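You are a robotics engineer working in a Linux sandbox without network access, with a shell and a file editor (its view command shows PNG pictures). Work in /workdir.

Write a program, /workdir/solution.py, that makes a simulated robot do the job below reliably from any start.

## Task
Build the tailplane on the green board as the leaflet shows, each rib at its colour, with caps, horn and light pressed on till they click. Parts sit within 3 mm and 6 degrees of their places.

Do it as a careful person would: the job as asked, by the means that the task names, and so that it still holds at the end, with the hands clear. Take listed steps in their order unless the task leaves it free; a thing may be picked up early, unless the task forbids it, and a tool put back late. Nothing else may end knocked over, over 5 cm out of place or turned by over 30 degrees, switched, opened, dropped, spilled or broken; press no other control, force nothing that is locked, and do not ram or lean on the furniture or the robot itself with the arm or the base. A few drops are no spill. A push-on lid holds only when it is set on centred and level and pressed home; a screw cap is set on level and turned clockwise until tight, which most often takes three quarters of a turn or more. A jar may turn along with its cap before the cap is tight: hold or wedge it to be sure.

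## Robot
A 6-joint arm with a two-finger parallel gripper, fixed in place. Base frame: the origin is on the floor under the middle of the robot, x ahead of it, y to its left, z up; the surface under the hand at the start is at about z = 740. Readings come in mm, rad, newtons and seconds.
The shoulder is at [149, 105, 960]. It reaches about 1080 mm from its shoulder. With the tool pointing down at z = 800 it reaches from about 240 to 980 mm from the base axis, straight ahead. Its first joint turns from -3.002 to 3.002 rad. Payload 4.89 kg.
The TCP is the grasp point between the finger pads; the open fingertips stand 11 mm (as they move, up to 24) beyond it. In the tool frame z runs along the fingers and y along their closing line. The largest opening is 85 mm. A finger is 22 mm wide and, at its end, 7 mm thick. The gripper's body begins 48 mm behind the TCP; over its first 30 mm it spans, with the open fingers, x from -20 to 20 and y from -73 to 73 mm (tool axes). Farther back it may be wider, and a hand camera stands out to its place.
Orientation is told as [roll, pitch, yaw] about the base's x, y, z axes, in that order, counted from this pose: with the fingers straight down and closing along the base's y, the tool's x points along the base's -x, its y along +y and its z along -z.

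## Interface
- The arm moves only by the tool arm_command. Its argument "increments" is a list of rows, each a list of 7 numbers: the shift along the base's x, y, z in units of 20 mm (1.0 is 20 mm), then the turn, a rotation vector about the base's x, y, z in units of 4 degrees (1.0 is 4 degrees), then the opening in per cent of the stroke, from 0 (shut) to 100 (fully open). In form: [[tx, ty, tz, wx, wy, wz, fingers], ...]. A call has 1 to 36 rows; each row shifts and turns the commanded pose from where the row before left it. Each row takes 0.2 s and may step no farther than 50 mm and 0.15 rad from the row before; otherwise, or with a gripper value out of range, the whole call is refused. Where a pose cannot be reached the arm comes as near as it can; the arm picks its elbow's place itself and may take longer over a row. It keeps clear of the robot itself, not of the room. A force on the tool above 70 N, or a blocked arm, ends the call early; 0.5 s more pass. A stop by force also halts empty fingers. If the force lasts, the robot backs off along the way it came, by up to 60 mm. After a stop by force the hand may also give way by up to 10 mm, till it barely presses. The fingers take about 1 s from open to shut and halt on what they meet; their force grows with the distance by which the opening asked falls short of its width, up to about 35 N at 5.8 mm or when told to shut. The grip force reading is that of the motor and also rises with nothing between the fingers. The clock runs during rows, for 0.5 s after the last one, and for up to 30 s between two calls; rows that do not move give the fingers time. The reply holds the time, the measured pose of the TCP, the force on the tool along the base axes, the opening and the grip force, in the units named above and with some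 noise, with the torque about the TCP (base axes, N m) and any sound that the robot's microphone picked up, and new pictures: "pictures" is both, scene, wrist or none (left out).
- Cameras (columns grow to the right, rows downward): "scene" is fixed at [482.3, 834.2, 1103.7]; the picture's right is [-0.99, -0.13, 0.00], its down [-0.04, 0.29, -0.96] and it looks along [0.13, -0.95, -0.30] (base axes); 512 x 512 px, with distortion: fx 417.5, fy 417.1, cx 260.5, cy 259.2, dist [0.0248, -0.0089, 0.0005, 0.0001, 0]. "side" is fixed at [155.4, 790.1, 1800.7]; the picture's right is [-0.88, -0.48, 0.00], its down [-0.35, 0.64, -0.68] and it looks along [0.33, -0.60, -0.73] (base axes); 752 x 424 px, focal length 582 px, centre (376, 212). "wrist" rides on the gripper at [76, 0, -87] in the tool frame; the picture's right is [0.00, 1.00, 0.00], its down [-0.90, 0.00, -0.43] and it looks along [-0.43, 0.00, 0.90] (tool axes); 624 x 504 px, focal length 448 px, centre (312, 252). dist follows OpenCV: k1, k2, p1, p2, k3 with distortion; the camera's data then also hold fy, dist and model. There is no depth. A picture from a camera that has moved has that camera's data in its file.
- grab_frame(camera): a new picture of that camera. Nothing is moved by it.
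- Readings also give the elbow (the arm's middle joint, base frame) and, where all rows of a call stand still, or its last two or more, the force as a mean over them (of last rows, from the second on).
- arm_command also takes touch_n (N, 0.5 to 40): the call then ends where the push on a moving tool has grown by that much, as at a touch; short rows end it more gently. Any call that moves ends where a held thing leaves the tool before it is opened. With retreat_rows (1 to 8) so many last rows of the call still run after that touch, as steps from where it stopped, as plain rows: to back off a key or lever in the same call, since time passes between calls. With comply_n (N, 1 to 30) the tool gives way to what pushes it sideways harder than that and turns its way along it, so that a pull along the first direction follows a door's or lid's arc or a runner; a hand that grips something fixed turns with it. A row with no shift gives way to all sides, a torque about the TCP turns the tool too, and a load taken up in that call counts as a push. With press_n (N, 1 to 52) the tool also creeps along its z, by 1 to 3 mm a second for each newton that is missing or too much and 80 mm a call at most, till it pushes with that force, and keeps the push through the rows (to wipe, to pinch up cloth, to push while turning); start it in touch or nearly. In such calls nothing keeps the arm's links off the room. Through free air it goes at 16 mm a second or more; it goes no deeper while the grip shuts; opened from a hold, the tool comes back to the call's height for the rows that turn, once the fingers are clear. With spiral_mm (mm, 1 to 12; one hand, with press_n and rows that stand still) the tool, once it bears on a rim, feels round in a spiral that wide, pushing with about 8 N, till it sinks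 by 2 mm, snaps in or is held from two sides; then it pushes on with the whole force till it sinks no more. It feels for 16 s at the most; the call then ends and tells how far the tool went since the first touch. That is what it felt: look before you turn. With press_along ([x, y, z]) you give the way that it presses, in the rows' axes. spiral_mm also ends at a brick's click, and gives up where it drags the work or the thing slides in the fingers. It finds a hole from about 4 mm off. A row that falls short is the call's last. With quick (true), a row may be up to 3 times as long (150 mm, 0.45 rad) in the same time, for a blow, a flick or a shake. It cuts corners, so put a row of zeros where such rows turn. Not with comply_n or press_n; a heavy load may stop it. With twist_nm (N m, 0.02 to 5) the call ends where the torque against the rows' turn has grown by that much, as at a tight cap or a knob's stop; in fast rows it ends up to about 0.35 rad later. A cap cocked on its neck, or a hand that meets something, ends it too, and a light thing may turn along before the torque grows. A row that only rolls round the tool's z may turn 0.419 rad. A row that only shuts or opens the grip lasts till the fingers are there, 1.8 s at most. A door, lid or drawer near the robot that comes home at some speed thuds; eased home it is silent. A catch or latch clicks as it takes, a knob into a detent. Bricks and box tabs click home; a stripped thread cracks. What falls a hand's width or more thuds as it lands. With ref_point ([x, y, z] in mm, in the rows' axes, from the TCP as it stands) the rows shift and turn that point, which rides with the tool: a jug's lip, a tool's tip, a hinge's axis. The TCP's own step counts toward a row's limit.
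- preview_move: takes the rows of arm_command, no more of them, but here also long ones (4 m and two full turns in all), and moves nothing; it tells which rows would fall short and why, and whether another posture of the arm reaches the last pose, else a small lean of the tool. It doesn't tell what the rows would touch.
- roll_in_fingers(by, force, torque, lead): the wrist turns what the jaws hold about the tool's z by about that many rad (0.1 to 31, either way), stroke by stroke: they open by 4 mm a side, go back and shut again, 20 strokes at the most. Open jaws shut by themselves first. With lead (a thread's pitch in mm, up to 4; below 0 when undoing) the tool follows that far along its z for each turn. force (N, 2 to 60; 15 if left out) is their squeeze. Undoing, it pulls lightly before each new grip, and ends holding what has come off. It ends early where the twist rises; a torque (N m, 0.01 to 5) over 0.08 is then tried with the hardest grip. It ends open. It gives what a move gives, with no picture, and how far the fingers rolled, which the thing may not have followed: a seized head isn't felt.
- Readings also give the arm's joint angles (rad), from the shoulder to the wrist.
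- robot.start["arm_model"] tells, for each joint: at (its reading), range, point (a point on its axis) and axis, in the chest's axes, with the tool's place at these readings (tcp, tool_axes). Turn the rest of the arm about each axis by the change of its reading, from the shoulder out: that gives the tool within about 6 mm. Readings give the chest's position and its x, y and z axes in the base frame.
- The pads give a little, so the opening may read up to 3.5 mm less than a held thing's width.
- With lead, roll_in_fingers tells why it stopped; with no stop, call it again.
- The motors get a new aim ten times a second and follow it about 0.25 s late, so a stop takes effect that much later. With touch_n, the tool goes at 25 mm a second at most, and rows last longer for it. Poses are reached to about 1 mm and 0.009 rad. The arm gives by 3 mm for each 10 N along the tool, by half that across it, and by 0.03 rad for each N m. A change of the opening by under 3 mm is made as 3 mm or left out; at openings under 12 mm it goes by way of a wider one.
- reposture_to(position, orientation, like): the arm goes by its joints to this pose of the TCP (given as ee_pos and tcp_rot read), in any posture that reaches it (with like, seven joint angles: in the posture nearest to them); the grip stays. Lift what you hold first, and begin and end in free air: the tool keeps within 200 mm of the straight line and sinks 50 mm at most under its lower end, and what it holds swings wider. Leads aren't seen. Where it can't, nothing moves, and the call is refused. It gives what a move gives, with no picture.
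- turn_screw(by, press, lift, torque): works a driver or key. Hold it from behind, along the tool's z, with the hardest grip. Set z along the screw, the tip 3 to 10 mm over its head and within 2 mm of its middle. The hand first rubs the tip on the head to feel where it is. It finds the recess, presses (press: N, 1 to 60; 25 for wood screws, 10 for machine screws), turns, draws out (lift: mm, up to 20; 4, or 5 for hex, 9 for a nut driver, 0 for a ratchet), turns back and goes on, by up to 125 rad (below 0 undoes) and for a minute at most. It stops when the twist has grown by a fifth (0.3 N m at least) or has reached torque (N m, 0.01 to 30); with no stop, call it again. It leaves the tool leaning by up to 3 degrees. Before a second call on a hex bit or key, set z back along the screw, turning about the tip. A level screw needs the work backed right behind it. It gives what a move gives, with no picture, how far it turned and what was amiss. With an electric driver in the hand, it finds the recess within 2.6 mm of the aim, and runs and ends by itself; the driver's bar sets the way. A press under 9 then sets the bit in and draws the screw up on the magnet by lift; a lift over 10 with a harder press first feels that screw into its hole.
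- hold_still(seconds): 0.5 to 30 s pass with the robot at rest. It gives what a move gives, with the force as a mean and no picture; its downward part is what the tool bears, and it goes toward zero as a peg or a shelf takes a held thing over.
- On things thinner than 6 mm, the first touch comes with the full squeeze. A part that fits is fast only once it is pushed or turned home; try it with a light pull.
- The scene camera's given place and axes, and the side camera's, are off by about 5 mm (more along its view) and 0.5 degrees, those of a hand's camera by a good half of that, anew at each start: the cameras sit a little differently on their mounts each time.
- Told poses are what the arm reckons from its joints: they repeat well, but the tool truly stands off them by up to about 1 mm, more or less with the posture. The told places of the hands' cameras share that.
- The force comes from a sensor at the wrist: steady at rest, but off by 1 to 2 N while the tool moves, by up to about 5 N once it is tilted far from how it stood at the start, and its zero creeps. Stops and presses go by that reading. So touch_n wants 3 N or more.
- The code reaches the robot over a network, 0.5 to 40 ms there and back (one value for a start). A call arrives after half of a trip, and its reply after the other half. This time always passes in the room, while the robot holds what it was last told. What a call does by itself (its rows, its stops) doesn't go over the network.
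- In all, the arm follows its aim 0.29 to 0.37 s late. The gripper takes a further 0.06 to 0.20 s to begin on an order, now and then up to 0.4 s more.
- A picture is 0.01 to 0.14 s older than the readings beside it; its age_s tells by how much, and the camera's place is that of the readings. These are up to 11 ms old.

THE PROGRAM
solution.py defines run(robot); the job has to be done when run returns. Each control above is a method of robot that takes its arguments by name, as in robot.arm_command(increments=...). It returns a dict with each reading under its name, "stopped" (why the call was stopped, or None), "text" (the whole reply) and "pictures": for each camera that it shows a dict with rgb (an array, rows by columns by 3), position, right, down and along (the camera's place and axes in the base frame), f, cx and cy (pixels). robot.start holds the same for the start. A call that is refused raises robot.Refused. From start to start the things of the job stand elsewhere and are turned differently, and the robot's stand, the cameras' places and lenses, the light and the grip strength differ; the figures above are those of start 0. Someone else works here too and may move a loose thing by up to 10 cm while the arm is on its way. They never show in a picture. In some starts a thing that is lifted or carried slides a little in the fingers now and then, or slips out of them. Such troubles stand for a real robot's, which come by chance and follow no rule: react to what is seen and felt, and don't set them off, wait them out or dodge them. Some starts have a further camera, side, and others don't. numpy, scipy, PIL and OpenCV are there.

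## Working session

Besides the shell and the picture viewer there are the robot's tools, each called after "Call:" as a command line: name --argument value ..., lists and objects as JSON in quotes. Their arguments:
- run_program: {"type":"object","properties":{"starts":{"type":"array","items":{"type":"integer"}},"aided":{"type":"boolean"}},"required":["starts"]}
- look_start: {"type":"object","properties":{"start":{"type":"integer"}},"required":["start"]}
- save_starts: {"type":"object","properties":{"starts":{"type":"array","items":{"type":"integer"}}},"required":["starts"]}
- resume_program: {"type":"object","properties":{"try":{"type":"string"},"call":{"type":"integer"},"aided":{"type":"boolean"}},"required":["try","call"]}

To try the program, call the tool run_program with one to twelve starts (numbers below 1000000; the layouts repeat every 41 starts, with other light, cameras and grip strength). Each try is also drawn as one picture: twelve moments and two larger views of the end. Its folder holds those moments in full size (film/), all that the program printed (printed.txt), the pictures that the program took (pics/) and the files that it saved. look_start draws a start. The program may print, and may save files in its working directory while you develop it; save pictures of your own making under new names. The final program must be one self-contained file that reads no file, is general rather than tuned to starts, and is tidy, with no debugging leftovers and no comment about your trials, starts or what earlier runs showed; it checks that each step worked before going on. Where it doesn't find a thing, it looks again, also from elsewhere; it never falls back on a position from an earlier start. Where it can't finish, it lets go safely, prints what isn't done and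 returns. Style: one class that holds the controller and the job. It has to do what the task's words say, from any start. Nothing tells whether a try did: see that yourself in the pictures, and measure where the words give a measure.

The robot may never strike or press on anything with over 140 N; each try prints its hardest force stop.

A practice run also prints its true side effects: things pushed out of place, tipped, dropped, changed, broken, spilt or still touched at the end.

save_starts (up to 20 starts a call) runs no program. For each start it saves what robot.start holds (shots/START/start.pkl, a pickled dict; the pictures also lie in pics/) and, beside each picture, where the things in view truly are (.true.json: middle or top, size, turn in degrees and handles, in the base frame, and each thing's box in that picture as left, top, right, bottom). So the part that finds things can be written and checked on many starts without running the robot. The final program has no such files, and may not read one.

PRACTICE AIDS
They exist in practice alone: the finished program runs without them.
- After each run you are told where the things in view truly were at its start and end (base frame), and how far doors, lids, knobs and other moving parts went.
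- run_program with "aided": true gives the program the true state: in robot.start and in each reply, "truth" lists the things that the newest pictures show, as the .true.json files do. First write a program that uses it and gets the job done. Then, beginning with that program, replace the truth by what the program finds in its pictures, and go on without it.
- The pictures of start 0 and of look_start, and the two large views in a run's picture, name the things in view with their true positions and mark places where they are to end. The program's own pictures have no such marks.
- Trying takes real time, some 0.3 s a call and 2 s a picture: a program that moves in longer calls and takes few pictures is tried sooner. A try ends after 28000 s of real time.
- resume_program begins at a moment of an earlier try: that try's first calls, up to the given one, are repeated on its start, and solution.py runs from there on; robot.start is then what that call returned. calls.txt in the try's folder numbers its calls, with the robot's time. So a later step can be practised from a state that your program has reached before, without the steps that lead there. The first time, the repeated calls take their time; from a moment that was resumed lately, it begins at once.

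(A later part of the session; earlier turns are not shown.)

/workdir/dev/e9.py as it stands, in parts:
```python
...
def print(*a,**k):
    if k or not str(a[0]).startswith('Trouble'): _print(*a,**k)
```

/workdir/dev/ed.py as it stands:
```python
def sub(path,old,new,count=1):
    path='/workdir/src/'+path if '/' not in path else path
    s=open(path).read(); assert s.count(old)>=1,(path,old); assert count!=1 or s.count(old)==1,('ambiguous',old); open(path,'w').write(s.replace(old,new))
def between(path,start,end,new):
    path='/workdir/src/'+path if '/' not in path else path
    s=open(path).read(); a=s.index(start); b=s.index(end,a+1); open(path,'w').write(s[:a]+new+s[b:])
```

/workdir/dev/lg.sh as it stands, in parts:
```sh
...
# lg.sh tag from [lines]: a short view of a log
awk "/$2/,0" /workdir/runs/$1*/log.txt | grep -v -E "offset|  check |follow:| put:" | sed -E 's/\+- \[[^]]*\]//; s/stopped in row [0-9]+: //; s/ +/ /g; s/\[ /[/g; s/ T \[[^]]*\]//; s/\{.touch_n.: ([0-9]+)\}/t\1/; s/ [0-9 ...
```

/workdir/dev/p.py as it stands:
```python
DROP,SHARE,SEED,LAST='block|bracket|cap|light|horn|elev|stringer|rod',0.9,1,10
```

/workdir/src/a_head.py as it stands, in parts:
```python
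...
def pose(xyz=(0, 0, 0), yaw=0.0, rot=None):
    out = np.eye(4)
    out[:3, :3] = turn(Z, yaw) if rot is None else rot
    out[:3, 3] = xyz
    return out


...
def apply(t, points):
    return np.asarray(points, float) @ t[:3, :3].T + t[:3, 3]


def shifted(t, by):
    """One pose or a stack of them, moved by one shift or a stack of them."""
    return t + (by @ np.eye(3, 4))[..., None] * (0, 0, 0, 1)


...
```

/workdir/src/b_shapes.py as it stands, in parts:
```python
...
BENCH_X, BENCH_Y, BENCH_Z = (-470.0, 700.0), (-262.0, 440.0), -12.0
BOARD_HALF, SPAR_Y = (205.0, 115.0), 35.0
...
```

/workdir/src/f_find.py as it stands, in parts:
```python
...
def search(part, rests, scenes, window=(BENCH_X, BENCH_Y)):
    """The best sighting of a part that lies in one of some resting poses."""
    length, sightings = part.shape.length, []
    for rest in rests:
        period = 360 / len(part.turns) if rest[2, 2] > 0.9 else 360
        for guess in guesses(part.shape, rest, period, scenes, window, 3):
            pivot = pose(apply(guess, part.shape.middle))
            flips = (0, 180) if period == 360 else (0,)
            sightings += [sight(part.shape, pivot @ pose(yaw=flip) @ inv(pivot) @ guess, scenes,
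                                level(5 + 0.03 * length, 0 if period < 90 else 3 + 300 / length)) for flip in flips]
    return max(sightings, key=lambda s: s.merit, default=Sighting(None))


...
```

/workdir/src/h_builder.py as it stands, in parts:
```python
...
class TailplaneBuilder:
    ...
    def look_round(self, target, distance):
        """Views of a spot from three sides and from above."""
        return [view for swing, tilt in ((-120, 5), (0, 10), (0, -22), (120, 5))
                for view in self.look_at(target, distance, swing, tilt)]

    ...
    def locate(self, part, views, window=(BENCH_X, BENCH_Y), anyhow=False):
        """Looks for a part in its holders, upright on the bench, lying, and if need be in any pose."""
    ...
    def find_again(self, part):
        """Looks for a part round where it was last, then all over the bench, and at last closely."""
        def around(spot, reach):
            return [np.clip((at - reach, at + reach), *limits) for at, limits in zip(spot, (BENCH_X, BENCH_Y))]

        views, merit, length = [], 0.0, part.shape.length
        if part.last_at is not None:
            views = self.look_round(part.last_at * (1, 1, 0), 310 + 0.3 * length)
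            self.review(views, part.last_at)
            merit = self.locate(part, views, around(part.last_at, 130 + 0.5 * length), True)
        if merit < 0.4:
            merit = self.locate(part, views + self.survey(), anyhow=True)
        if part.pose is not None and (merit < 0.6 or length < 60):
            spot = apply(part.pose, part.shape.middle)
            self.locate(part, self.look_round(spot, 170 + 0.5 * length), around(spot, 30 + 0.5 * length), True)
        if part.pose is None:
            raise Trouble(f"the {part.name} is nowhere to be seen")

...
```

Call:
resume_program --try "019_start7" --call 168

```text
start 7: the program ran to its end; ended at 2266 s after 757 calls; force stops 0; side effects: tp cap1 on the floor; picture: runs/020_start7/film.png
truly, at the start (base frame, mm): main spar middle [421.0, -209.0, 758.0], turned -135.0 degrees; hinge spar middle [452.0, -240.0, 758.0], turned -135.0 degrees; red rib middle [728.0, -16.0, 761.0], turned -135.0 degrees; yellow rib middle [648.0, -93.0, 761.0], turned -135.0 degrees; green rib middle [777.0, 40.0, 761.0], turned -135.0 degrees; blue rib middle [697.0, -37.0, 761.0], turned -135.0 degrees; black rib middle [747.0, 17.0, 761.0], turned -135.0 degrees; white rib middle [667.0, -59.0, 761.0], turned -135.0 degrees; root block middle [836.0, -314.0, 757.0], turned -160.0 degrees; tip block middle [982.0, -176.0, 760.0], turned 47.0 degrees; hinge bracket middle [665.0, -479.0, 754.0], turned -49.0 degrees; hinge bracket middle [784.0, -133.0, 754.0], turned 161.0 degrees; elevator middle [331.0, -802.0, 746.0], turned 126.0 degrees; stringer middle [375.0, -493.0, 745.0], turned -45.0 degrees; stringer middle [359.0, -532.0, 745.0], turned -42.0 degrees; leading edge rod middle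 [318.0, -642.0, 746.0], turned -45.0 degrees
truly, at the end (base frame, mm): main spar middle [594.0, -382.0, 766.0], turned -135.0 degrees; hinge spar middle [545.0, -332.0, 766.0], turned -135.0 degrees; red rib middle [679.0, -286.0, 775.0], turned -135.0 degrees; yellow rib middle [641.0, -320.0, 775.0], turned -135.0 degrees; green rib middle [603.0, -355.0, 775.0], turned -135.0 degrees; blue rib middle [565.0, -389.0, 775.0], turned -135.0 degrees; black rib middle [527.0, -423.0, 775.0], turned -135.0 degrees; white rib middle [489.0, -457.0, 775.0], turned -135.0 degrees; root block middle [696.0, -270.0, 775.0], turned -135.0 degrees; tip block middle [460.0, -484.0, 778.0], turned -135.0 degrees; hinge bracket middle [454.0, -386.0, 776.0], turned -135.0 degrees; hinge bracket middle [598.0, -242.0, 776.0], turned -135.0 degrees; elevator middle [506.0, -295.0, 774.0], turned -135.0 degrees; stringer middle [545.0, -333.0, 788.0], turned -135.0 degrees; stringer middle [594.0, -383.0, 787.0], turned 45.0 degrees; leading edge rod middle [629.0, -418.0, 772.0], turned 39.0 degrees
GAVE UP tip cap
Not in place: tip cap.
```

```bash
cd /workdir; cat > dev/sm.sh <<'EOF'
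#!/bin/bash
# sm.sh tag [from] [lines]: only what is out of the ordinary
awk "/${2:-==}/,0" /workdir/runs/$1*/log.txt | grep -E "==|!!|DROP|locate|plan cost|GAVE|shove|stand_up|aside|tamp|push|reach|Error|Trace|end #" | grep -v -E " (put|follow|confirm|next_carry):" | python3 -c "
import sys,re
last=None
for l in sys.stdin:
    l=re.sub(r' +',' ',l.strip()).replace('[ ','['); l=re.sub(r' [0-9.]+s$','',l)
    if l.startswith('=='):
        name=l[3:l.index(' (')]; n=re.search(r'#\d+',l)[0]
        print(('\n== '+name if name!=last else '')+' '+n,end=' '); last=name; continue
    m=re.match(r'plan cost (\S+) w (\S+) open (\S+) tip \[.*?\] lean (\S+) (\S+) (skew )?goal \[(\S+) (\S+) (\S+)',l)
    if m: l='P(c%.0f w%s/%s %s>%s %s@%.0f,%.0f,%.0f)'%(float(m[1]),m[2],m[3],m[4],m[5],m[6] or '',float(m[7]),float(m[8]),float(m[9]))
    l=re.sub(r'FORCED DROP .*? (0\.\d+) .*',r'DROP',l); l=re.sub(r'^#\d+ (push|tamp) .*? clicked ',r'\1 ',l)
    l=re.sub(r'locate '+(last or 'zz')+' ','L',l).replace('. ',' ').replace('.]',']').replace(', ',',').replace('.0,',',').replace('.0]',']').replace('-0,','0,')
    print(l[:140],end='; ')
print()
" | head -${3:-60}
EOF
chmod +x dev/sm.sh; dev/sm.sh 020
```

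```text
== root block #169 P(c9 w20/34 0>0 @-151,0,6); DROP; #186 L0.89 [-242 133 -2] up [0,-1,0] yaw 68;  #186 P(c18 w34/48 30>60 @-19,-190,44);  #204 P(c25 w20/34 60>30 @-151,0,6); P(c25 w20/34 60>30 @-151,0,6); 
== tip block #220 P(c16 w51/65 10>10 @151,0,6); DROP; #238 locate tip bracket 0.16; #238 L0.73 [-54 145 19] up [-0.01,-0.57,0.82] yaw -177;  #238 P(c18 w51/83 15>0 skew @151,0,6); !! #246 take: the fingers missed the tip block; #256 L0.71 [-53 147 19] up [-0.01,-0.56,0.83] yaw -179;  #256 P(c18 w51/83 14>0 skew @151,0,6); !! #263 take: the fingers missed the tip block; #273 L0.70 [-52 149 8] up [0,0,1] yaw 180;  #273 P(c12 w51/65 0>0 @151,0,6); #294 misfit black rib 2.5 [-1.6 -0.1 1.7 0.2 1.3 0.3] 3 !!; 
== root bracket #294 P(c2 w32/46 0>0 @-102,-35,10); DROP; #311 L0.83 [-242 -0 2] up [0,0,1] yaw -68;  #311 P(c3 w32/46 0>0 @-102,-35,10); #335 locate tip bracket 0.81 [31 164 2] up [0,0,1] yaw 155; 
== tip bracket #335 P(c2 w32/46 0>0 @102,-35,10); 
== elevator #357 P(c1 w48/62 0>0 @0,-85,16); DROP; #374 L0.67 [149 -8 45] up [0,-0.04,1] yaw -45;  #374 P(c3 w48/62 2>0 @0,-85,16); 
== root cap #394 P(c2 w16/30 0>0 @-102,-85,28); DROP; #412 L0.96 [189 -186 -4] up [0,0,1] yaw 0; #421 L0.95 [189 -186 -4] up [0,0,1] yaw 0;  #421 P(c2 w16/30 0>0 @-102,-85,28); push False; push True; tamp True; 
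== tip cap #445 P(c2 w16/30 0>0 @102,-85,28); DROP; #462 L0.35 [122 -50 -4] up [-0.19,0,-0.98] yaw 105; #481 L0.51 [278 211 -4] up [0,0,1] yaw 0; #489 L0.32; !! #489 find_again: the tip cap is nowhere to be seen; #499 L0.42 [117 -57 -4] up [-0.19,0,-0.98] yaw -105; #508 L0.42 [116 -59 -4] up [-0.19,0,-0.98] yaw -105;  #508 !! #508 take: there is no way to grip the tip cap; #508 shove tip cap; #522 L0.26; #540 L0.41 [381 -214 -4] up [1,0,-0] yaw -104; #548 L0.35 [378 -203 -4] up [0,0,1] yaw 0;  #548 P(c9 w16/30 0>0 @102,-85,28); !! #550 take: there is no way to grip the tip cap; #550 shove tip cap; #566 L0.37 [382 -218 -4] up [0,0,1] yaw -0; #585 L0.37 [381 -218 -4] up [0,0,1] yaw -0; #593 L0.27; !! #593 find_again: the tip cap is nowhere to be seen; #603 L0.37 [380 -218 -4] up [-1,0,0] yaw 86; #622 L0.38 [380 -218 -4] up [-1,0,0] yaw 90; #630 L0.27; !! #630 find_again: the tip cap is nowhere to be seen; #640 L0.40 [380 -218 -4] up [0,0,1] yaw -0; #659 L0.38 [380 -218 -4] up [0,0,1] yaw -0; #667 L0.30; !! #667 find_again: the tip cap is nowhere to be seen; GAVE UP tip cap; 
== front stringer #674 P(c6 w10/24 0>0 @0,35,30); DROP; #691 L0.71 [74 125 7] up [-0.1,-0.01,0.99] yaw 20;  #691 P(c5 w10/24 6>0 @0,35,30); 
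== rear stringer #717 P(c5 w10/24 0>0 @0,-35,30); DROP; #734 L0.80 [179 -10 43] up [0.13,-0.05,0.99] yaw -150;  #734 P(c5 w10/24 8>0 @0,-35,30); #756 misfit main spar 3.1 [0 -0.6 2.1 -2.2 0.4 -0.1] 3 !!; #756 misfit hinge spar 2.9 [-0.1 -0.5 2.2 -1.4 -0.2 -0.1] 3 !!; #756 misfit white rib 2.8 [-0.8 0.3 1.3 0.8 0.2 0.2] 3 !!; 
== leading edge rod #756 P(c5 w12/26 0>0 @0,84,14); DROP; #774 L0.78 [143 88 32] up [0.28,-0.04,0.96] yaw -37;  #774 P(c6 w12/26 16>0 @0,84,14); #796 misfit hinge spar 2.8 [-0.1 -0.3 2.7 -0.6 -0 -0.1] 3 !!; 
== light #796 P(c1 w18/32 0>0 @178,8,36); DROP; #813 L0.79 [384 -86 -3] up [1,-0.02,-0.05] yaw 74; #822 L0.66 [384 -85 -3] up [1,-0.02,-0.05] yaw 73;  #822 P(c28 w18/32 63>30 @178,8,36); push True; 
== horn #853 P(c0 w6/20 0>0 @-51,-87,28); DROP; #870 L0.69 [234 -115 -5] up [0,0.98,-0.21] yaw 120; #879 L0.72 [234 -115 -5] up [0,0.98,-0.21] yaw 121;  #879 P(c21 w24/38 52>50 @286,-22,-3);  #893 P(c0 w6/20 0>0 @-51,-87,28); P(c0 w6/20 0>0 @-51,-87,28); push False; push True; tamp True; #924 misfit black rib 2.7 [-1.6 0.3 2 0.4 2 -0.2] 3 !!; end #925 cpu 365; 
```

```bash
cd /workdir/dev && python - <<'EOF'
from ed import *
sub('f_find.py','''            pivot = pose(apply(guess, part.shape.middle))
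            flips''','''            guess = shifted(guess, -Z * BENCH_Z * np.all(np.abs(apply(guess, part.shape.middle)[:2]) < BOARD_HALF))
            pivot = pose(apply(guess, part.shape.middle))
            flips''')
sub('h_builder.py','''        if merit < 0.4:
''','''        if merit < 0.5:
''')
sub('h_builder.py','''            self.locate(part, self.look_round(spot, 170 + 0.5 * length), around(spot, 30 + 0.5 * length), True)
        if part.pose is None:
''','''            merit = self.locate(part, self.look_round(spot, 170 + 0.5 * length), around(spot, 30 + 0.5 * length), True)
        if part.pose is None or (merit < 0.45 and length < 60):
            part.pose = None
''')
EOF
cd ..; echo "DROP,SHARE,SEED,LAST='spar|rib',0.75,1,3" > dev/p.py && ./mk.sh dev/dbg.py dev/p.py dev/e9.py
```

```text
(no output)
```

Call:
run_program --starts '[11,12]'

```text
start 11: the program crashed; ended at 196 s after 70 calls; force stops 0; side effects: tp main spar on the floor; picture: runs/021_start11/film.png
truly, at the start (base frame, mm): main spar middle [464.0, 60.0, 754.0], turned -87.0 degrees; hinge spar middle [539.0, -150.0, 758.0], turned -90.0 degrees; red rib middle [576.0, 204.0, 761.0], turned -90.0 degrees; yellow rib middle [574.0, 93.0, 761.0], turned -90.0 degrees; green rib middle [571.0, 278.0, 761.0], turned -90.0 degrees; blue rib middle [569.0, 167.0, 761.0], turned -90.0 degrees; black rib middle [566.0, 241.0, 761.0], turned -90.0 degrees; white rib middle [564.0, 130.0, 761.0], turned -90.0 degrees; root block middle [851.0, -15.0, 757.0], turned -7.0 degrees; tip block middle [796.0, 262.0, 760.0], turned -97.0 degrees; hinge bracket middle [745.0, 112.0, 754.0], turned -140.0 degrees; hinge bracket middle [935.0, 185.0, 754.0], turned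 94.0 degrees; elevator middle [785.0, -570.0, 746.0], turned -8.0 degrees; stringer middle [713.0, -390.0, 745.0], turned 2.0 degrees; stringer middle [694.0, -440.0, 745.0], turned -1.0 degrees; leading edge rod middle [690.0, -481.0, 750.0], turned 0.0 degrees
truly, at the end (base frame, mm): main spar middle [208.0, -226.0, 4.0], turned -108.0 degrees; hinge spar middle [539.0, -150.0, 758.0], turned -90.0 degrees; red rib middle [576.0, 204.0, 761.0], turned -90.0 degrees; yellow rib middle [574.0, 93.0, 761.0], turned -90.0 degrees; green rib middle [571.0, 278.0, 761.0], turned -90.0 degrees; blue rib middle [569.0, 167.0, 761.0], turned -90.0 degrees; black rib middle [566.0, 241.0, 761.0], turned -90.0 degrees; white rib middle [564.0, 130.0, 761.0], turned -90.0 degrees; root block middle [851.0, -15.0, 757.0], turned -7.0 degrees; tip block middle [796.0, 262.0, 760.0], turned -97.0 degrees; hinge bracket middle [745.0, 112.0, 754.0], turned -140.0 degrees; hinge bracket middle [935.0, 185.0, 754.0], turned 94.0 degrees; elevator middle [785.0, -570.0, 746.0], turned -8.0 degrees; stringer middle [713.0, -390.0, 745.0], turned 2.0 degrees; stringer middle [694.0, -440.0, 745.0], turned -1.0 degrees; leading edge rod middle [690.0, -481.0, 750.0], turned 0.0 degrees
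Traceback (most recent call last):
  File "solution.py", line 2273, in run
    try: _run(r)
         ~~~~^^^
  File "solution.py", line 2199, in run
    TailplaneBuilder(robot).run()
    ~~~~~~~~~~~~~~~~~~~~~~~~~~~^^
  File "solution.py", line 2190, in run
    self.build()
    ~~~~~~~~~~^^
  File "solution.py", line 2310, in _build
    b.mount_part(p)
    ~~~~~~~~~~~~^^^
  File "solution.py", line 2164, in mount_part
    self.carry(part)
    ~~~~~~~~~~^^^^^^
  File "solution.py", line 2150, in carry
    self.find_again(part)
    ~~~~~~~~~~~~~~~^^^^^^
  File "solution.py", line 2238, in g
    try: r=f(self,*a,**k)
           ~^^^^^^^^^^^^^
  File "solution.py", line 1835, in find_again
    views = self.look_round(part.last_at * (1, 1, 0), 310 + 0.3 * length)
  File "solution.py", line 1732, in look_round
    for view in self.look_at(target, distance, swing, tilt)]
                ~~~~~~~~~~~~^^^^^^^^^^^^^^^^^^^^^^^^^^^^^^^
  File "solution.py", line 1726, in look_at
    return [self.take_view()]
            ~~~~~~~~~~~~~~^^
  File "solution.py", line 1704, in take_view
    view = View(self.robot.grab_frame(camera="wrist")["pictures"]["wrist"])
                ~~~~~~~~~~~~~~~~~~~~~^^^^^^^^^^^^^^^^
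  File "solution.py", line 2216, in g
    b=_B[0]; R=b.jig[:3,:3].T; t=apply(inv(b.jig),out['ee_pos'])
                                                  ~~~^^^^^^^^^^
KeyError: 'ee_pos'

start 12: the program ran to its end; ended at 1866 s after 635 calls; force stops 0; side effects: none; picture: runs/021_start12/film.png
truly, at the start (base frame, mm): main spar middle [545.0, 0.0, 758.0], turned -90.0 degrees; hinge spar middle [589.0, 0.0, 758.0], turned -90.0 degrees; red rib middle [626.0, 354.0, 761.0], turned -90.0 degrees; yellow rib middle [624.0, 243.0, 761.0], turned -90.0 degrees; green rib middle [621.0, 428.0, 761.0], turned -90.0 degrees; blue rib middle [619.0, 317.0, 761.0], turned -90.0 degrees; black rib middle [616.0, 391.0, 761.0], turned -90.0 degrees; white rib middle [614.0, 280.0, 761.0], turned -90.0 degrees; root block middle [856.0, 336.0, 757.0], turned -87.0 degrees; tip block middle [970.0, 402.0, 760.0], turned -92.0 degrees; hinge bracket middle [793.0, 242.0, 754.0], turned 67.0 degrees; hinge bracket middle [913.0, 177.0, 754.0], turned -155.0 degrees; elevator middle [852.0, -465.0, 746.0], turned 21.0 degrees; stringer middle [771.0, -237.0, 745.0], turned 8.0 degrees; stringer middle [749.0, -301.0, 745.0], turned 1.0 degrees; leading edge rod middle [740.0, -331.0, 750.0], turned 0.0 degrees
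truly, at the end (base frame, mm): main spar middle [790.0, 0.0, 766.0], turned -90.0 degrees; hinge spar middle [720.0, 0.0, 766.0], turned -90.0 degrees; red rib middle [670.0, 264.0, 755.0], turned 0.0 degrees; yellow rib middle [779.0, 77.0, 775.0], turned -89.0 degrees; green rib middle [776.0, 26.0, 775.0], turned -90.0 degrees; blue rib middle [774.0, -26.0, 775.0], turned -90.0 degrees; black rib middle [771.0, -76.0, 775.0], turned -90.0 degrees; white rib middle [768.0, -127.0, 775.0], turned -90.0 degrees; root block middle [856.0, 336.0, 757.0], turned -87.0 degrees; tip block middle [970.0, 402.0, 760.0], turned -92.0 degrees; hinge bracket middle [805.0, 236.0, 754.0], turned 67.0 degrees; hinge bracket middle [913.0, 177.0, 754.0], turned -155.0 degrees; elevator middle [852.0, -465.0, 746.0], turned 21.0 degrees; stringer middle [771.0, -237.0, 745.0], turned 8.0 degrees; stringer middle [749.0, -301.0, 745.0], turned 1.0 degrees; leading edge rod middle [740.0, -331.0, 750.0], turned 0.0 degrees
GAVE UP red rib
Not in place: red rib, root block, tip block, root bracket, tip bracket, elevator, root cap, tip cap, front stringer, rear stringer, leading edge rod, light, horn.
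```

```bash
cd /workdir; dev/sm.sh 021_start11; dev/sm.sh 021_start12
```

```text
== main spar #29 P(c1 w9/23 0>0 @0,35,0); DROP; #47 L0.23; #65 L0.43 [689 45 9] up [-0.07,0.62,-0.78] yaw 87; #67 L0.47 [689 45 9] up [-0.07,0.62,-0.78] yaw 87;  #67 !! #67 take: there is no way to grip the main spar; #67 shove main spar; !! #67 shove: there is no free way; Traceback (most recent call last):; KeyError: 'ee_pos'; end #70 cpu 73; 

== main spar #29 P(c1 w9/23 0>0 @0,35,0); DROP; #46 L0.60 [1 -139 2] up [0,0,1] yaw 1;  #46 P(c7 w9/14 0>0 @0,35,0); 
== hinge spar #61 P(c1 w9/23 0>0 @0,-35,0); 
== red rib #81 P(c0 w6/20 0>0 @-128,0,6); DROP; #98 L0.78 [-277 -55 10] up [-0.12,-0.8,0.58] yaw 103;  #98 P(c20 w34/66 17>0 skew @58,-229,-9); !! #105 take: the fingers missed the red rib; #114 L0.83 [-282 -52 10] up [-0.11,-0.77,0.63] yaw 105;  #114 !! #114 take: there is no way to grip the red rib; #114 shove red rib; #129 L0.84 [-275 -84 14] up [-0.16,-0.74,0.66] yaw 103;  #129 !! #129 take: there is no way to grip the red rib; #129 shove red rib; #144 L0.66 [-267 -72 10] up [-0.14,-0.88,0.45] yaw 96;  #144 !! #144 take: there is no way to grip the red rib; #144 shove red rib; #159 L0.70 [-262 -72 7] up [-0.13,-0.94,0.33] yaw 91;  #159 !! #159 take: there is no way to grip the red rib; #159 shove red rib; #175 L0.69 [-262 -73 7] up [-0.13,-0.94,0.31] yaw 91;  #175 !! #175 take: there is no way to grip the red rib; #175 shove red rib; #190 L0.67 [-262 -74 7] up [-0.13,-0.94,0.3] yaw 91;  #190 !! #190 take: there is no way to grip the red rib; #190 shove red rib; #205 L0.72 [-262 -74 7] up [-0.13,-0.95,0.3] yaw 91;  #205 !! #205 take: there is no way to grip the red rib; #205 shove red rib; #220 L0.71 [-262 -74 8] up [-0.13,-0.94,0.31] yaw 91;  #220 !! #220 take: there is no way to grip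 the red rib; #220 shove red rib; #235 L0.69 [-262 -74 7] up [-0.13,-0.94,0.3] yaw 91;  #235 !! #235 take: there is no way to grip the red rib; #235 shove red rib; #250 L0.72 [-262 -75 7] up [-0.13,-0.94,0.3] yaw 91;  #250 !! #250 take: there is no way to grip the red rib; #250 shove red rib; GAVE UP red rib; 
== yellow rib #257 P(c0 w6/20 0>0 @-76,0,6); 
== green rib #273 P(c0 w6/20 0>0 @-26,0,6); DROP; #290 L0.17; #308 L0.75 [-105 8 43] up [0.14,0,0.99] yaw 91;  #308 P(c1 w6/20 8>0 @-26,0,6); 
== blue rib #322 P(c0 w6/20 0>0 @26,0,6); DROP; #339 L0.75 [-225 -79 3] up [0,-0.67,0.74] yaw 100;  #339 !! #339 take: there is no way to grip the blue rib; #339 shove blue rib; #354 L0.74 [-231 -63 3] up [0,-0.7,0.71] yaw 104;  #354 !! #354 take: there is no way to grip the blue rib; #354 shove blue rib; #369 L0.74 [-240 -71 5] up [0,-0.5,0.86] yaw 123;  #369 P(c13 w6/20 32>10 @26,0,6); 
== black rib #383 P(c0 w6/20 0>0 @76,0,6); DROP; #400 L0.60 [-157 -9 29] up [0,-0.9,0.44] yaw 90; #409 L0.57 [-157 -9 29] up [0,-0.9,0.44] yaw 90;  #409 P(c9 w34/48 26>0 @58,-219,-9); #424 stand_up black rib; #438 L0.67 [77 -203 6] up [0,0,1] yaw 90;  #438 P(c0 w6/20 0>0 @76,0,6); 
== white rib #455 P(c0 w6/20 0>0 @128,0,6); DROP; #473 L0.75 [-93 -44 32] up [0.17,0.7,0.69] yaw 109;  #473 !! #473 take: there is no way to grip the white rib; #473 shove white rib; #489 L0.73 [-89 -56 29] up [0.09,0.69,0.71] yaw 107;  #489 !! #489 take: there is no way to grip the white rib; #489 shove white rib; #503 L0.72 [-95 -57 27] up [0.02,0.7,0.71] yaw 96;  #503 !! #503 take: there is no way to grip the white rib; #503 shove white rib; #517 L0.69 [-95 -57 27] up [0.05,0.75,0.66] yaw 97;  #517 !! #517 take: there is no way to grip the white rib; #517 shove white rib; #532 L0.74 [-95 -56 27] up [0.07,0.8,0.6] yaw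 97;  #532 !! #532 take: there is no way to grip the white rib; #532 shove white rib; #547 L0.72 [-95 -56 27] up [0.06,0.78,0.62] yaw 97;  #547 !! #547 take: there is no way to grip the white rib; #547 shove white rib; #561 L0.71 [-95 -56 26] up [0.05,0.77,0.64] yaw 97;  #561 !! #561 take: there is no way to grip the white rib; #561 shove white rib; #577 L0.73 [-96 -56 26] up [0.04,0.76,0.65] yaw 96;  #577 !! #577 take: there is no way to grip the white rib; #577 shove white rib; #591 L0.72 [-98 -56 25] up [0.01,0.77,0.64] yaw 94;  #591 !! #591 take: there is no way to grip the white rib; #591 shove white rib; #606 L0.71 [-98 -56 27] up [0,0.54,0.84] yaw 95;  #606 P(c12 w6/20 33>0 @128,0,6); #626 misfit white rib 3.1 [-1.5 -0.8 1.5 0.5 1.5 0.6] 3 !!; end #635 cpu 477; 
```

```bash
cd /workdir && wc -l src/*.py dev/*.py && cat src/a_head.py src/b_shapes.py
```

```text
    96 src/a_head.py
   250 src/b_shapes.py
   303 src/c_vision.py
   133 src/d_arm.py
   204 src/e_parts.py
   316 src/f_find.py
   250 src/g_plan.py
   647 src/h_builder.py
    53 dev/base.py
    38 dev/cal0.py
    76 dev/dbg.py
    14 dev/e1.py
    20 dev/e2.py
    23 dev/e3.py
    20 dev/e4.py
    13 dev/e5.py
    17 dev/e6.py
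    21 dev/e7.py
    32 dev/e8.py
    42 dev/e9.py
     6 dev/ed.py
    15 dev/fits.py
    31 dev/lib.py
    21 dev/meas.py
     1 dev/p.py
    14 dev/rect.py
    21 dev/res.py
    24 dev/rp.py
    12 dev/st.py
    25 dev/t1.py
    13 dev/t10.py
    13 dev/t11.py
    19 dev/t12.py
    12 dev/t13.py
    15 dev/t14.py
     3 dev/t15.py
    12 dev/t16.py
    24 dev/t17.py
    14 dev/t18.py
    26 dev/t19.py
    10 dev/t2.py
    12 dev/t20.py
    17 dev/t21.py
    11 dev/t3.py
    22 dev/t4.py
    53 dev/t5.py
    11 dev/t6.py
    26 dev/t7.py
    14 dev/t8.py
    26 dev/t9.py
    30 dev/tp.py
    28 dev/truth.py
    32 dev/x1.py
  3181 total
"""Builds the tailplane on the green board, in the order of the leaflet.

Every part is a small solid model.  The models are matched to the pictures of the wrist camera
to find the parts, to measure how they sit in the fingers and to check that they are in place.
Lengths are in mm and poses are 4 x 4 matrices in the robot's base frame.  The jig frame has its
origin on the board between the dots: x runs from root to tip, y towards the nose, z up.
"""
import contextlib
import functools
import itertools
import re
from dataclasses import dataclass

import cv2
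import numpy as np
from scipy.ndimage import gaussian_filter
from scipy.optimize import least_squares
from scipy.sparse.csgraph import dijkstra
from scipy.spatial import ConvexHull, KDTree
from scipy.spatial.transform import Rotation

X, Y, Z = np.eye(3)


# ---------------------------------------------------------------- poses

def turn(axis, degrees):
    return Rotation.from_rotvec(np.radians(degrees) * np.asarray(axis, float)).as_matrix()


def pose(xyz=(0, 0, 0), yaw=0.0, rot=None):
    out = np.eye(4)
    out[:3, :3] = turn(Z, yaw) if rot is None else rot
    out[:3, 3] = xyz
    return out


def inv(t):
    return pose(-t[:3, :3].T @ t[:3, 3], rot=t[:3, :3].T)


def apply(t, points):
    return np.asarray(points, float) @ t[:3, :3].T + t[:3, 3]


def shifted(t, by):
    """One pose or a stack of them, moved by one shift or a stack of them."""
    return t + (by @ np.eye(3, 4))[..., None] * (0, 0, 0, 1)


def twist(x):
    """The pose for a shift x[:3] and a rotation vector x[3:] in degrees."""
    return pose(x[:3], rot=turn(x[3:6], 1.0))


def untwist(t):
    return np.r_[t[:3, 3], np.degrees(Rotation.from_matrix(t[:3, :3]).as_rotvec())]


def difference(start, goal):
    """The shift and the turn, both along the outer axes, that lead from one pose to another."""
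    return untwist(pose(goal[:3, 3] - start[:3, 3], rot=goal[:3, :3] @ start[:3, :3].T))


def moved(start, change):
    return pose(start[:3, 3] + change[:3], rot=turn(change[3:], 1.0) @ start[:3, :3])


def nearest_on(path, t):
    """The pose on a path that is most like t."""
    scale = np.array([1, 1, 1, 3, 3, 3]) ** 2
    poses = []
    for start, goal in zip(path, path[1:]):
        change = difference(start, goal)
        share = (difference(start, t) * scale) @ change / (change * scale @ change + 1e-9)
        poses.append(moved(start, change * np.clip(share, 0, 1)))
    return min(poses, key=lambda p: difference(p, t) ** 2 @ scale)


def unit(v):
    return v / (np.linalg.norm(v, axis=-1, keepdims=True) + 1e-12)


def heading(v):
    return np.degrees(np.arctan2(v[1], v[0]))


def wrap(degrees):
    return (degrees + 180.0) % 360.0 - 180.0


def lean(t):
    """The angle between a tool's z and straight down."""
    return np.degrees(np.arccos(np.clip(-t[2, 2], -1, 1)))


# ---------------------------------------------------------------- solid models

# Typical sRGB colour of each material, where the bench top is a neutral grey.
PAINT = {
    "bench": (150, 150, 150), "board": (92, 120, 101), "wood": (200, 165, 115),
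    "brown": (145, 85, 62), "orange": (190, 125, 78), "red": (200, 60, 58),
    "yellow": (215, 178, 50), "green": (55, 145, 70), "blue": (50, 90, 180),
    "black": (42, 42, 44), "white": (235, 235, 232), "steel": (130, 130, 130),
    "hole": (60, 55, 45), "ink": (90, 90, 92),
}
MATERIALS = list(PAINT)


class Shape:
    """Flat faces, with points along their edges for matching and on them for clearances."""

    def __init__(self, spacing=2.5):
        self.spacing = spacing
        self.faces = []
        self._edges = []

    def loft(self, rings, material, smooth=False):
        """A solid through rings of equally many corners."""
        rings = np.asarray(rings, float)
        count, n = rings.shape[:2]
        corners = rings.reshape(-1, 3)
        loops = [list(range(n))[::-1], list(range((count - 1) * n, count * n))]
        loops += [[k * n + i, k * n + (i + 1) % n, (k + 1) * n + (i + 1) % n, (k + 1) * n + i]
                  for k in range(count - 1) for i in range(n)]
        areas = [np.cross(corners[f], np.roll(corners[f], -1, 0)).sum(0) for f in loops]
        outward = np.sign(sum(a @ corners[f[0]] for a, f in zip(areas, loops)))
        sides = {}
        for loop, area in zip(loops, areas):
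            normal = unit(area * outward)
            self.faces.append((corners[loop], normal, MATERIALS.index(material)))
            for pair in zip(loop, loop[1:] + loop[:1]):
                sides.setdefault(tuple(sorted(pair)), []).append(normal)
        for (a, b), (n1, n2) in sides.items():
            self._edges.append((corners[a], corners[b], n1, n2, not smooth and n1 @ n2 < 0.9))
        return self

    def prism(self, outline, axis, low, high, material):
        """An outline in the two other axes, drawn out along an axis."""
        outline = np.asarray(outline, float)
        return self.loft([np.insert(outline, axis, at, axis=1) for at in (low, high)], material)

    def box(self, xs, ys, zs, material):
        outline = [(xs[0], ys[0]), (xs[1], ys[0]), (xs[1], ys[1]), (xs[0], ys[1])]
        return self.prism(outline, 2, *zs, material)

    def lathe(self, profile, material, centre=(0, 0), axis=2):
        """A round solid; the profile lists (radius, height)."""
        rings = [np.insert(circle(centre, radius), axis, at, axis=1) for radius, at in profile]
        return self.loft(rings, material, smooth=True)

    def mark(self, outline, axis, at, side, material):
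        """A patch of colour on a face that looks along an axis."""
        corners = np.insert(np.asarray(outline, float), axis, at + 0.05 * side, axis=1)
        normal = np.eye(3)[axis] * side
        self.faces.append((corners, normal, MATERIALS.index(material)))
        self._edges += [(a, b, normal, normal, True)
                        for a, b in zip(corners, np.roll(corners, -1, 0))]
        return self

    def done(self):
        rows = []
        for a, b, n1, n2, sharp in self._edges:
            length = np.linalg.norm(b - a)
            count = max(1, int(length / (0.8 * self.spacing)))
            rows += [np.r_[a + (b - a) * (i + 0.5) / count, unit(b - a), n1, n2, length / count, sharp]
                     for i in range(count)]
        rows = np.array(rows)
        self.points, self.tangents, self.side1, self.side2 = np.split(rows[:, :12], 4, axis=1)
        self.lengths, self.sharp = rows[:, 12], rows[:, 13] > 0
        self.corners = np.vstack([f[0] for f in self.faces])
        self.starts = np.cumsum([0] + [len(f[0]) for f in self.faces])
        self.normals = np.array([f[1] for f in self.faces])
        self.low, self.high = self.corners.min(0), self.corners.max(0)
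        self.middle, self.length = (self.low + self.high) / 2, np.linalg.norm(self.high - self.low)
        skin = np.vstack([self.corners, self.points] + [self._cover(*f[:2]) for f in self.faces])
        cells = np.round(skin / (0.7 * self.spacing)).astype(int)
        self.skin = skin[np.unique(cells, axis=0, return_index=True)[1]]
        return self

    def distance(self, one, other):
        """How far the corners lie apart in two poses, at most."""
        return np.linalg.norm(apply(one, self.corners) - apply(other, self.corners), axis=1).max()

    def _cover(self, corners, normal):
        along = unit(corners[1] - corners[0])
        axes = np.array([along, np.cross(normal, along)])
        flat = (corners - corners[0]) @ axes.T / self.spacing
        low = flat.min(0)
        grid = np.zeros(np.ceil(flat.max(0) - low).astype(int)[::-1] + 1, np.uint8)
        cv2.fillPoly(grid, [np.round((flat - low) * 16).astype(np.int32)], 1, shift=4)
        inner = cv2.erode(grid, np.ones((3, 3)), borderValue=0)
        return corners[0] + (np.argwhere(inner)[:, ::-1] + low) * self.spacing @ axes


def circle(centre, radius, sides=24):
    angles = (np.arange(sides) + 0.5) * 2 * np.pi / sides
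    return np.asarray(centre) + radius * np.c_[np.cos(angles), np.sin(angles)]


def oblong(xs, ys):
    return [(xs[0], ys[0]), (xs[1], ys[0]), (xs[1], ys[1]), (xs[0], ys[1])]


def notch(centre, width, mouth, floor):
    """The corners of a chamfered notch, from left to right."""
    half, chamfer = width / 2, mouth + 3 * np.sign(floor - mouth)
    left = [(centre - half - 2, mouth), (centre - half, chamfer), (centre - half, floor)]
    return left + [(2 * centre - x, z) for x, z in left[::-1]]


BENCH_X, BENCH_Y, BENCH_Z = (-470.0, 700.0), (-262.0, 440.0), -12.0
BOARD_HALF, SPAR_Y = (205.0, 115.0), 35.0
RIB_X = [-127.5 + 51 * i for i in range(6)]
RIB_COLOURS = ["red", "yellow", "green", "blue", "black", "white"]
RIB_NOSE = [97.3 - 5.2 * i for i in range(6)]
BLOCK_X, HINGE_X, HINGE_Y = 151.0, 102.0, -85.0
LAMP_PIN = (7.8, -27.0)
SOCKET = (-51.0, -2.0)
UNDERSIDE = [(-56, 0)] + notch(-SPAR_Y, 9.8, 0, 11) + notch(SPAR_Y, 9.8, 0, 11)


def spar_shape(material, hinged):
    cuts = [(x, 6.8, 17) for x in RIB_X] + [(s * BLOCK_X, 20.8, 17) for s in (-1, 1)]
    cuts += [(s * HINGE_X, 18.8, 18) for s in (-1, 1) if hinged]
    top = [p for x, width, floor in sorted(cuts) for p in notch(x, width, 28, floor)]
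    outline = [(-170, 0), (-170, 28)] + top + [(170, 28), (170, 0)]
    return Shape().prism(outline, 1, -4.5, 4.5, material).done()


def rib_shape(nose, colour):
    colour = colour.replace("black", "ink")
    top = [(-56, 28)] + notch(-SPAR_Y, 10.8, 34, 24) + notch(SPAR_Y, 10.8, 34, 24)
    top += [(nose + dx, z) for dx, z in ((-9, 24), (-6.5, 20), (-6.5, 8), (6.5, 8), (6.5, 14),
                                         (8.5, 17), (11.5, 17), (11.5, 6), (5.5, 0))]
    shape = Shape().prism(UNDERSIDE + top[::-1], 1, -3, 3, "wood")
    shape.mark(oblong((-11, 11), (-3, 3)), 2, 34, 1, colour)
    for side in (-1, 1):
        shape.mark(oblong((-11, 11), (6, 34)), 1, 3 * side, side, colour)
    return shape.done()


def block_shape(nose):
    top = [(nose - 6, 0), (nose, 8), (nose, 17), (nose - 9, 26), (50, 34), (-42, 34), (-56, 28)]
    return Shape().prism(UNDERSIDE + top, 1, -10, 10, "wood")


def tip_shape():
    fairing = [(-56, -21), (-50, -30), (-32, -38), (-8, -41), (22, -40), (52, -35), (68, -28),
               (75.5, -21)]
    shape = block_shape(80.6).prism(fairing, 2, 0, 30, "red")
    shape.box((-54.5, 65.5), (-21, -10), (24, 30), "red")
    return shape.lathe([(3.5, 30), (3.5, 38), (2.2, 40)], "steel", LAMP_PIN).done()


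def bracket_shape():
    outline = [(-65, 0)] + notch(0, 9.8, 0, 8)
    outline += [(11, 0), (11, 18), (-18, 18), (-21, 15), (-21, 6), (-65, 6)]
    shape = Shape().prism(outline, 1, -9, 9, "white")
    return shape.lathe([(3.5, 6), (3.5, 25), (2, 28)], "white", (HINGE_Y + SPAR_Y, 0)).done()


def elevator_shape():
    outline = [(-150, 23), (150, 23), (150, 8.5), (147, -5.5), (135, -16.5), (110, -22), (-150, -30)]
    shape = Shape().prism(outline, 2, 0, 12, "yellow")
    holes = [circle((s * HINGE_X, 0), 4.3) for s in (-1, 1)]
    holes.append(np.array(oblong((-5.4, 5.4), (-7.9, 7.9))) + SOCKET)
    for hole in holes:
        shape.mark(hole, 2, 12, 1, "hole").mark(hole, 2, 0, -1, "hole")
    return shape.done()


def dome_shape(radius, height, crown, material):
    arc = np.radians([0, 22, 45, 67, 84])
    profile = [(radius * np.cos(a), height - crown + crown * np.sin(a)) for a in arc]
    return Shape(1.5).lathe([(radius, 0)] + profile, material).mark(circle((0, 0), 3.8), 2, 0, -1, "hole").done()


def horn_shape():
    shape = Shape(1.5).box((-7.3, 7.3), (-4.8, 4.8), (-9.4, 0), "red")
    shape.box((-11.9, 11.9), (-8.8, 8.8), (0, 3.7), "red")
    return shape.prism([(-11.3, 3.7), (11.3, 3.7), (5, 30.5), (-5, 30.5)], 1, -3, 3, "red").done()


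def board_shape():
    shape = Shape().box((-205, 205), (-115, 119), (BENCH_Z, 0), "wood")
    shape.mark(oblong((-205, 205), (-115, 119)), 2, 0, 1, "board")
    for x, colour in zip(RIB_X, RIB_COLOURS):
        shape.mark(circle((x, 0), 7.4), 2, 0.05, 1, colour)
    for sx in (-1, 1):
        shape.box((sx * HINGE_X - 15, sx * HINGE_X + 15), (-102, -66), (0, 10), "wood")
        for y in (-SPAR_Y, SPAR_Y):
            stop = [(sx * x, z) for x, z in ((170.4, 0), (182, 0), (182, 6), (172.4, 6), (170.4, 3))]
            shape.prism(stop, 1, y - 12, y + 12, "wood")
            for sy in (-1, 1):
                cleat = [(y + sy * d, z) for d, z in ((4.9, 0), (12, 0), (12, 14), (6.9, 14), (4.9, 11))]
                shape.prism(cleat, 0, sx * 51 - 11, sx * 51 + 11, "wood")
    return shape.done()


RACK_X, RACK_Y, RACK_Z = [-243.0 - 37 * i for i in range(6)], -155.0, BENCH_Z + 4
STAND_Y = (-210.0, -166.0)
CRADLE = (331.0, -15.0)
HOLDER = (352.0, -210.0, 3.0)


def holders_shape():
    """The rib rack, the spar stands, the rod's cradles and the horn's holder."""
    shape = Shape()

    def comb(ends, slots, width, height):
        cuts = [p for c in sorted(slots) for p in ((c - width / 2, height), (c - width / 2, 4),
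                                                   (c + width / 2, 4), (c + width / 2, height))]
        outline = [(ends[0], 0), (ends[0], height)] + cuts + [(ends[1], height), (ends[1], 0)]
        return np.array(outline) + (0, BENCH_Z)

    for y in (-19, 19, 53):
        shape.prism(comb((-444, -227), RACK_X, 7, 13), 1, RACK_Y + y - 5, RACK_Y + y + 5, "wood")
    for x in (-90, 90):
        shape.prism(comb((-226, -150), STAND_Y, 10, 13), 0, x - 10, x + 10, "wood")
    for y in (-91, 91):
        shape.prism(comb((CRADLE[0] - 13, CRADLE[0] + 13), CRADLE[:1], 13, 9), 1,
                    CRADLE[1] + y - 8, CRADLE[1] + y + 8, "wood")
    x, y, z = HOLDER
    shape.box((x - 22, x + 22), (y - 15, y + 15), (BENCH_Z, z), "wood")
    return shape.mark(oblong((x - 5.7, x + 5.7), (y - 8.2, y + 8.2)), 2, z, 1, "hole").done()


def leaflet_shape():
    """A card that leans back on a folded foot; the origin is the middle of its lower edge."""
    shape = Shape(6).prism([(0, 0), (137, 263), (138, 262.5), (1, 0)], 0, -210, 210, "white")
    return shape.prism([(20, 0), (110, 190), (190, 0)], 0, -80, 80, "white").done()


def room_shape():
    """Room to keep out of: the tool chest and what stands on the next bench."""
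    shape = Shape(12).box((510, 950), (-1000, -355), (0, 228), "red")
    shape.box((570, 950), (-1000, -540), (228, 300), "red")
    shape.box((-552, -502), (-215, -15), (BENCH_Z, 60), "wood")
    shape.box((-538, -516), (-105, -30), (60, 165), "wood")
    shape.box((-548, -502), (70, 130), (BENCH_Z, 105), "white")
    shape.box((-545, -507), (8, 48), (BENCH_Z, 45), "red")
    shape.box((-800, -570), (-230, 80), (BENCH_Z, 50), "wood")
    return shape.prism([(195, BENCH_Z), (335, 260), (400, BENCH_Z)], 0, -900, -485, "white").done()
```

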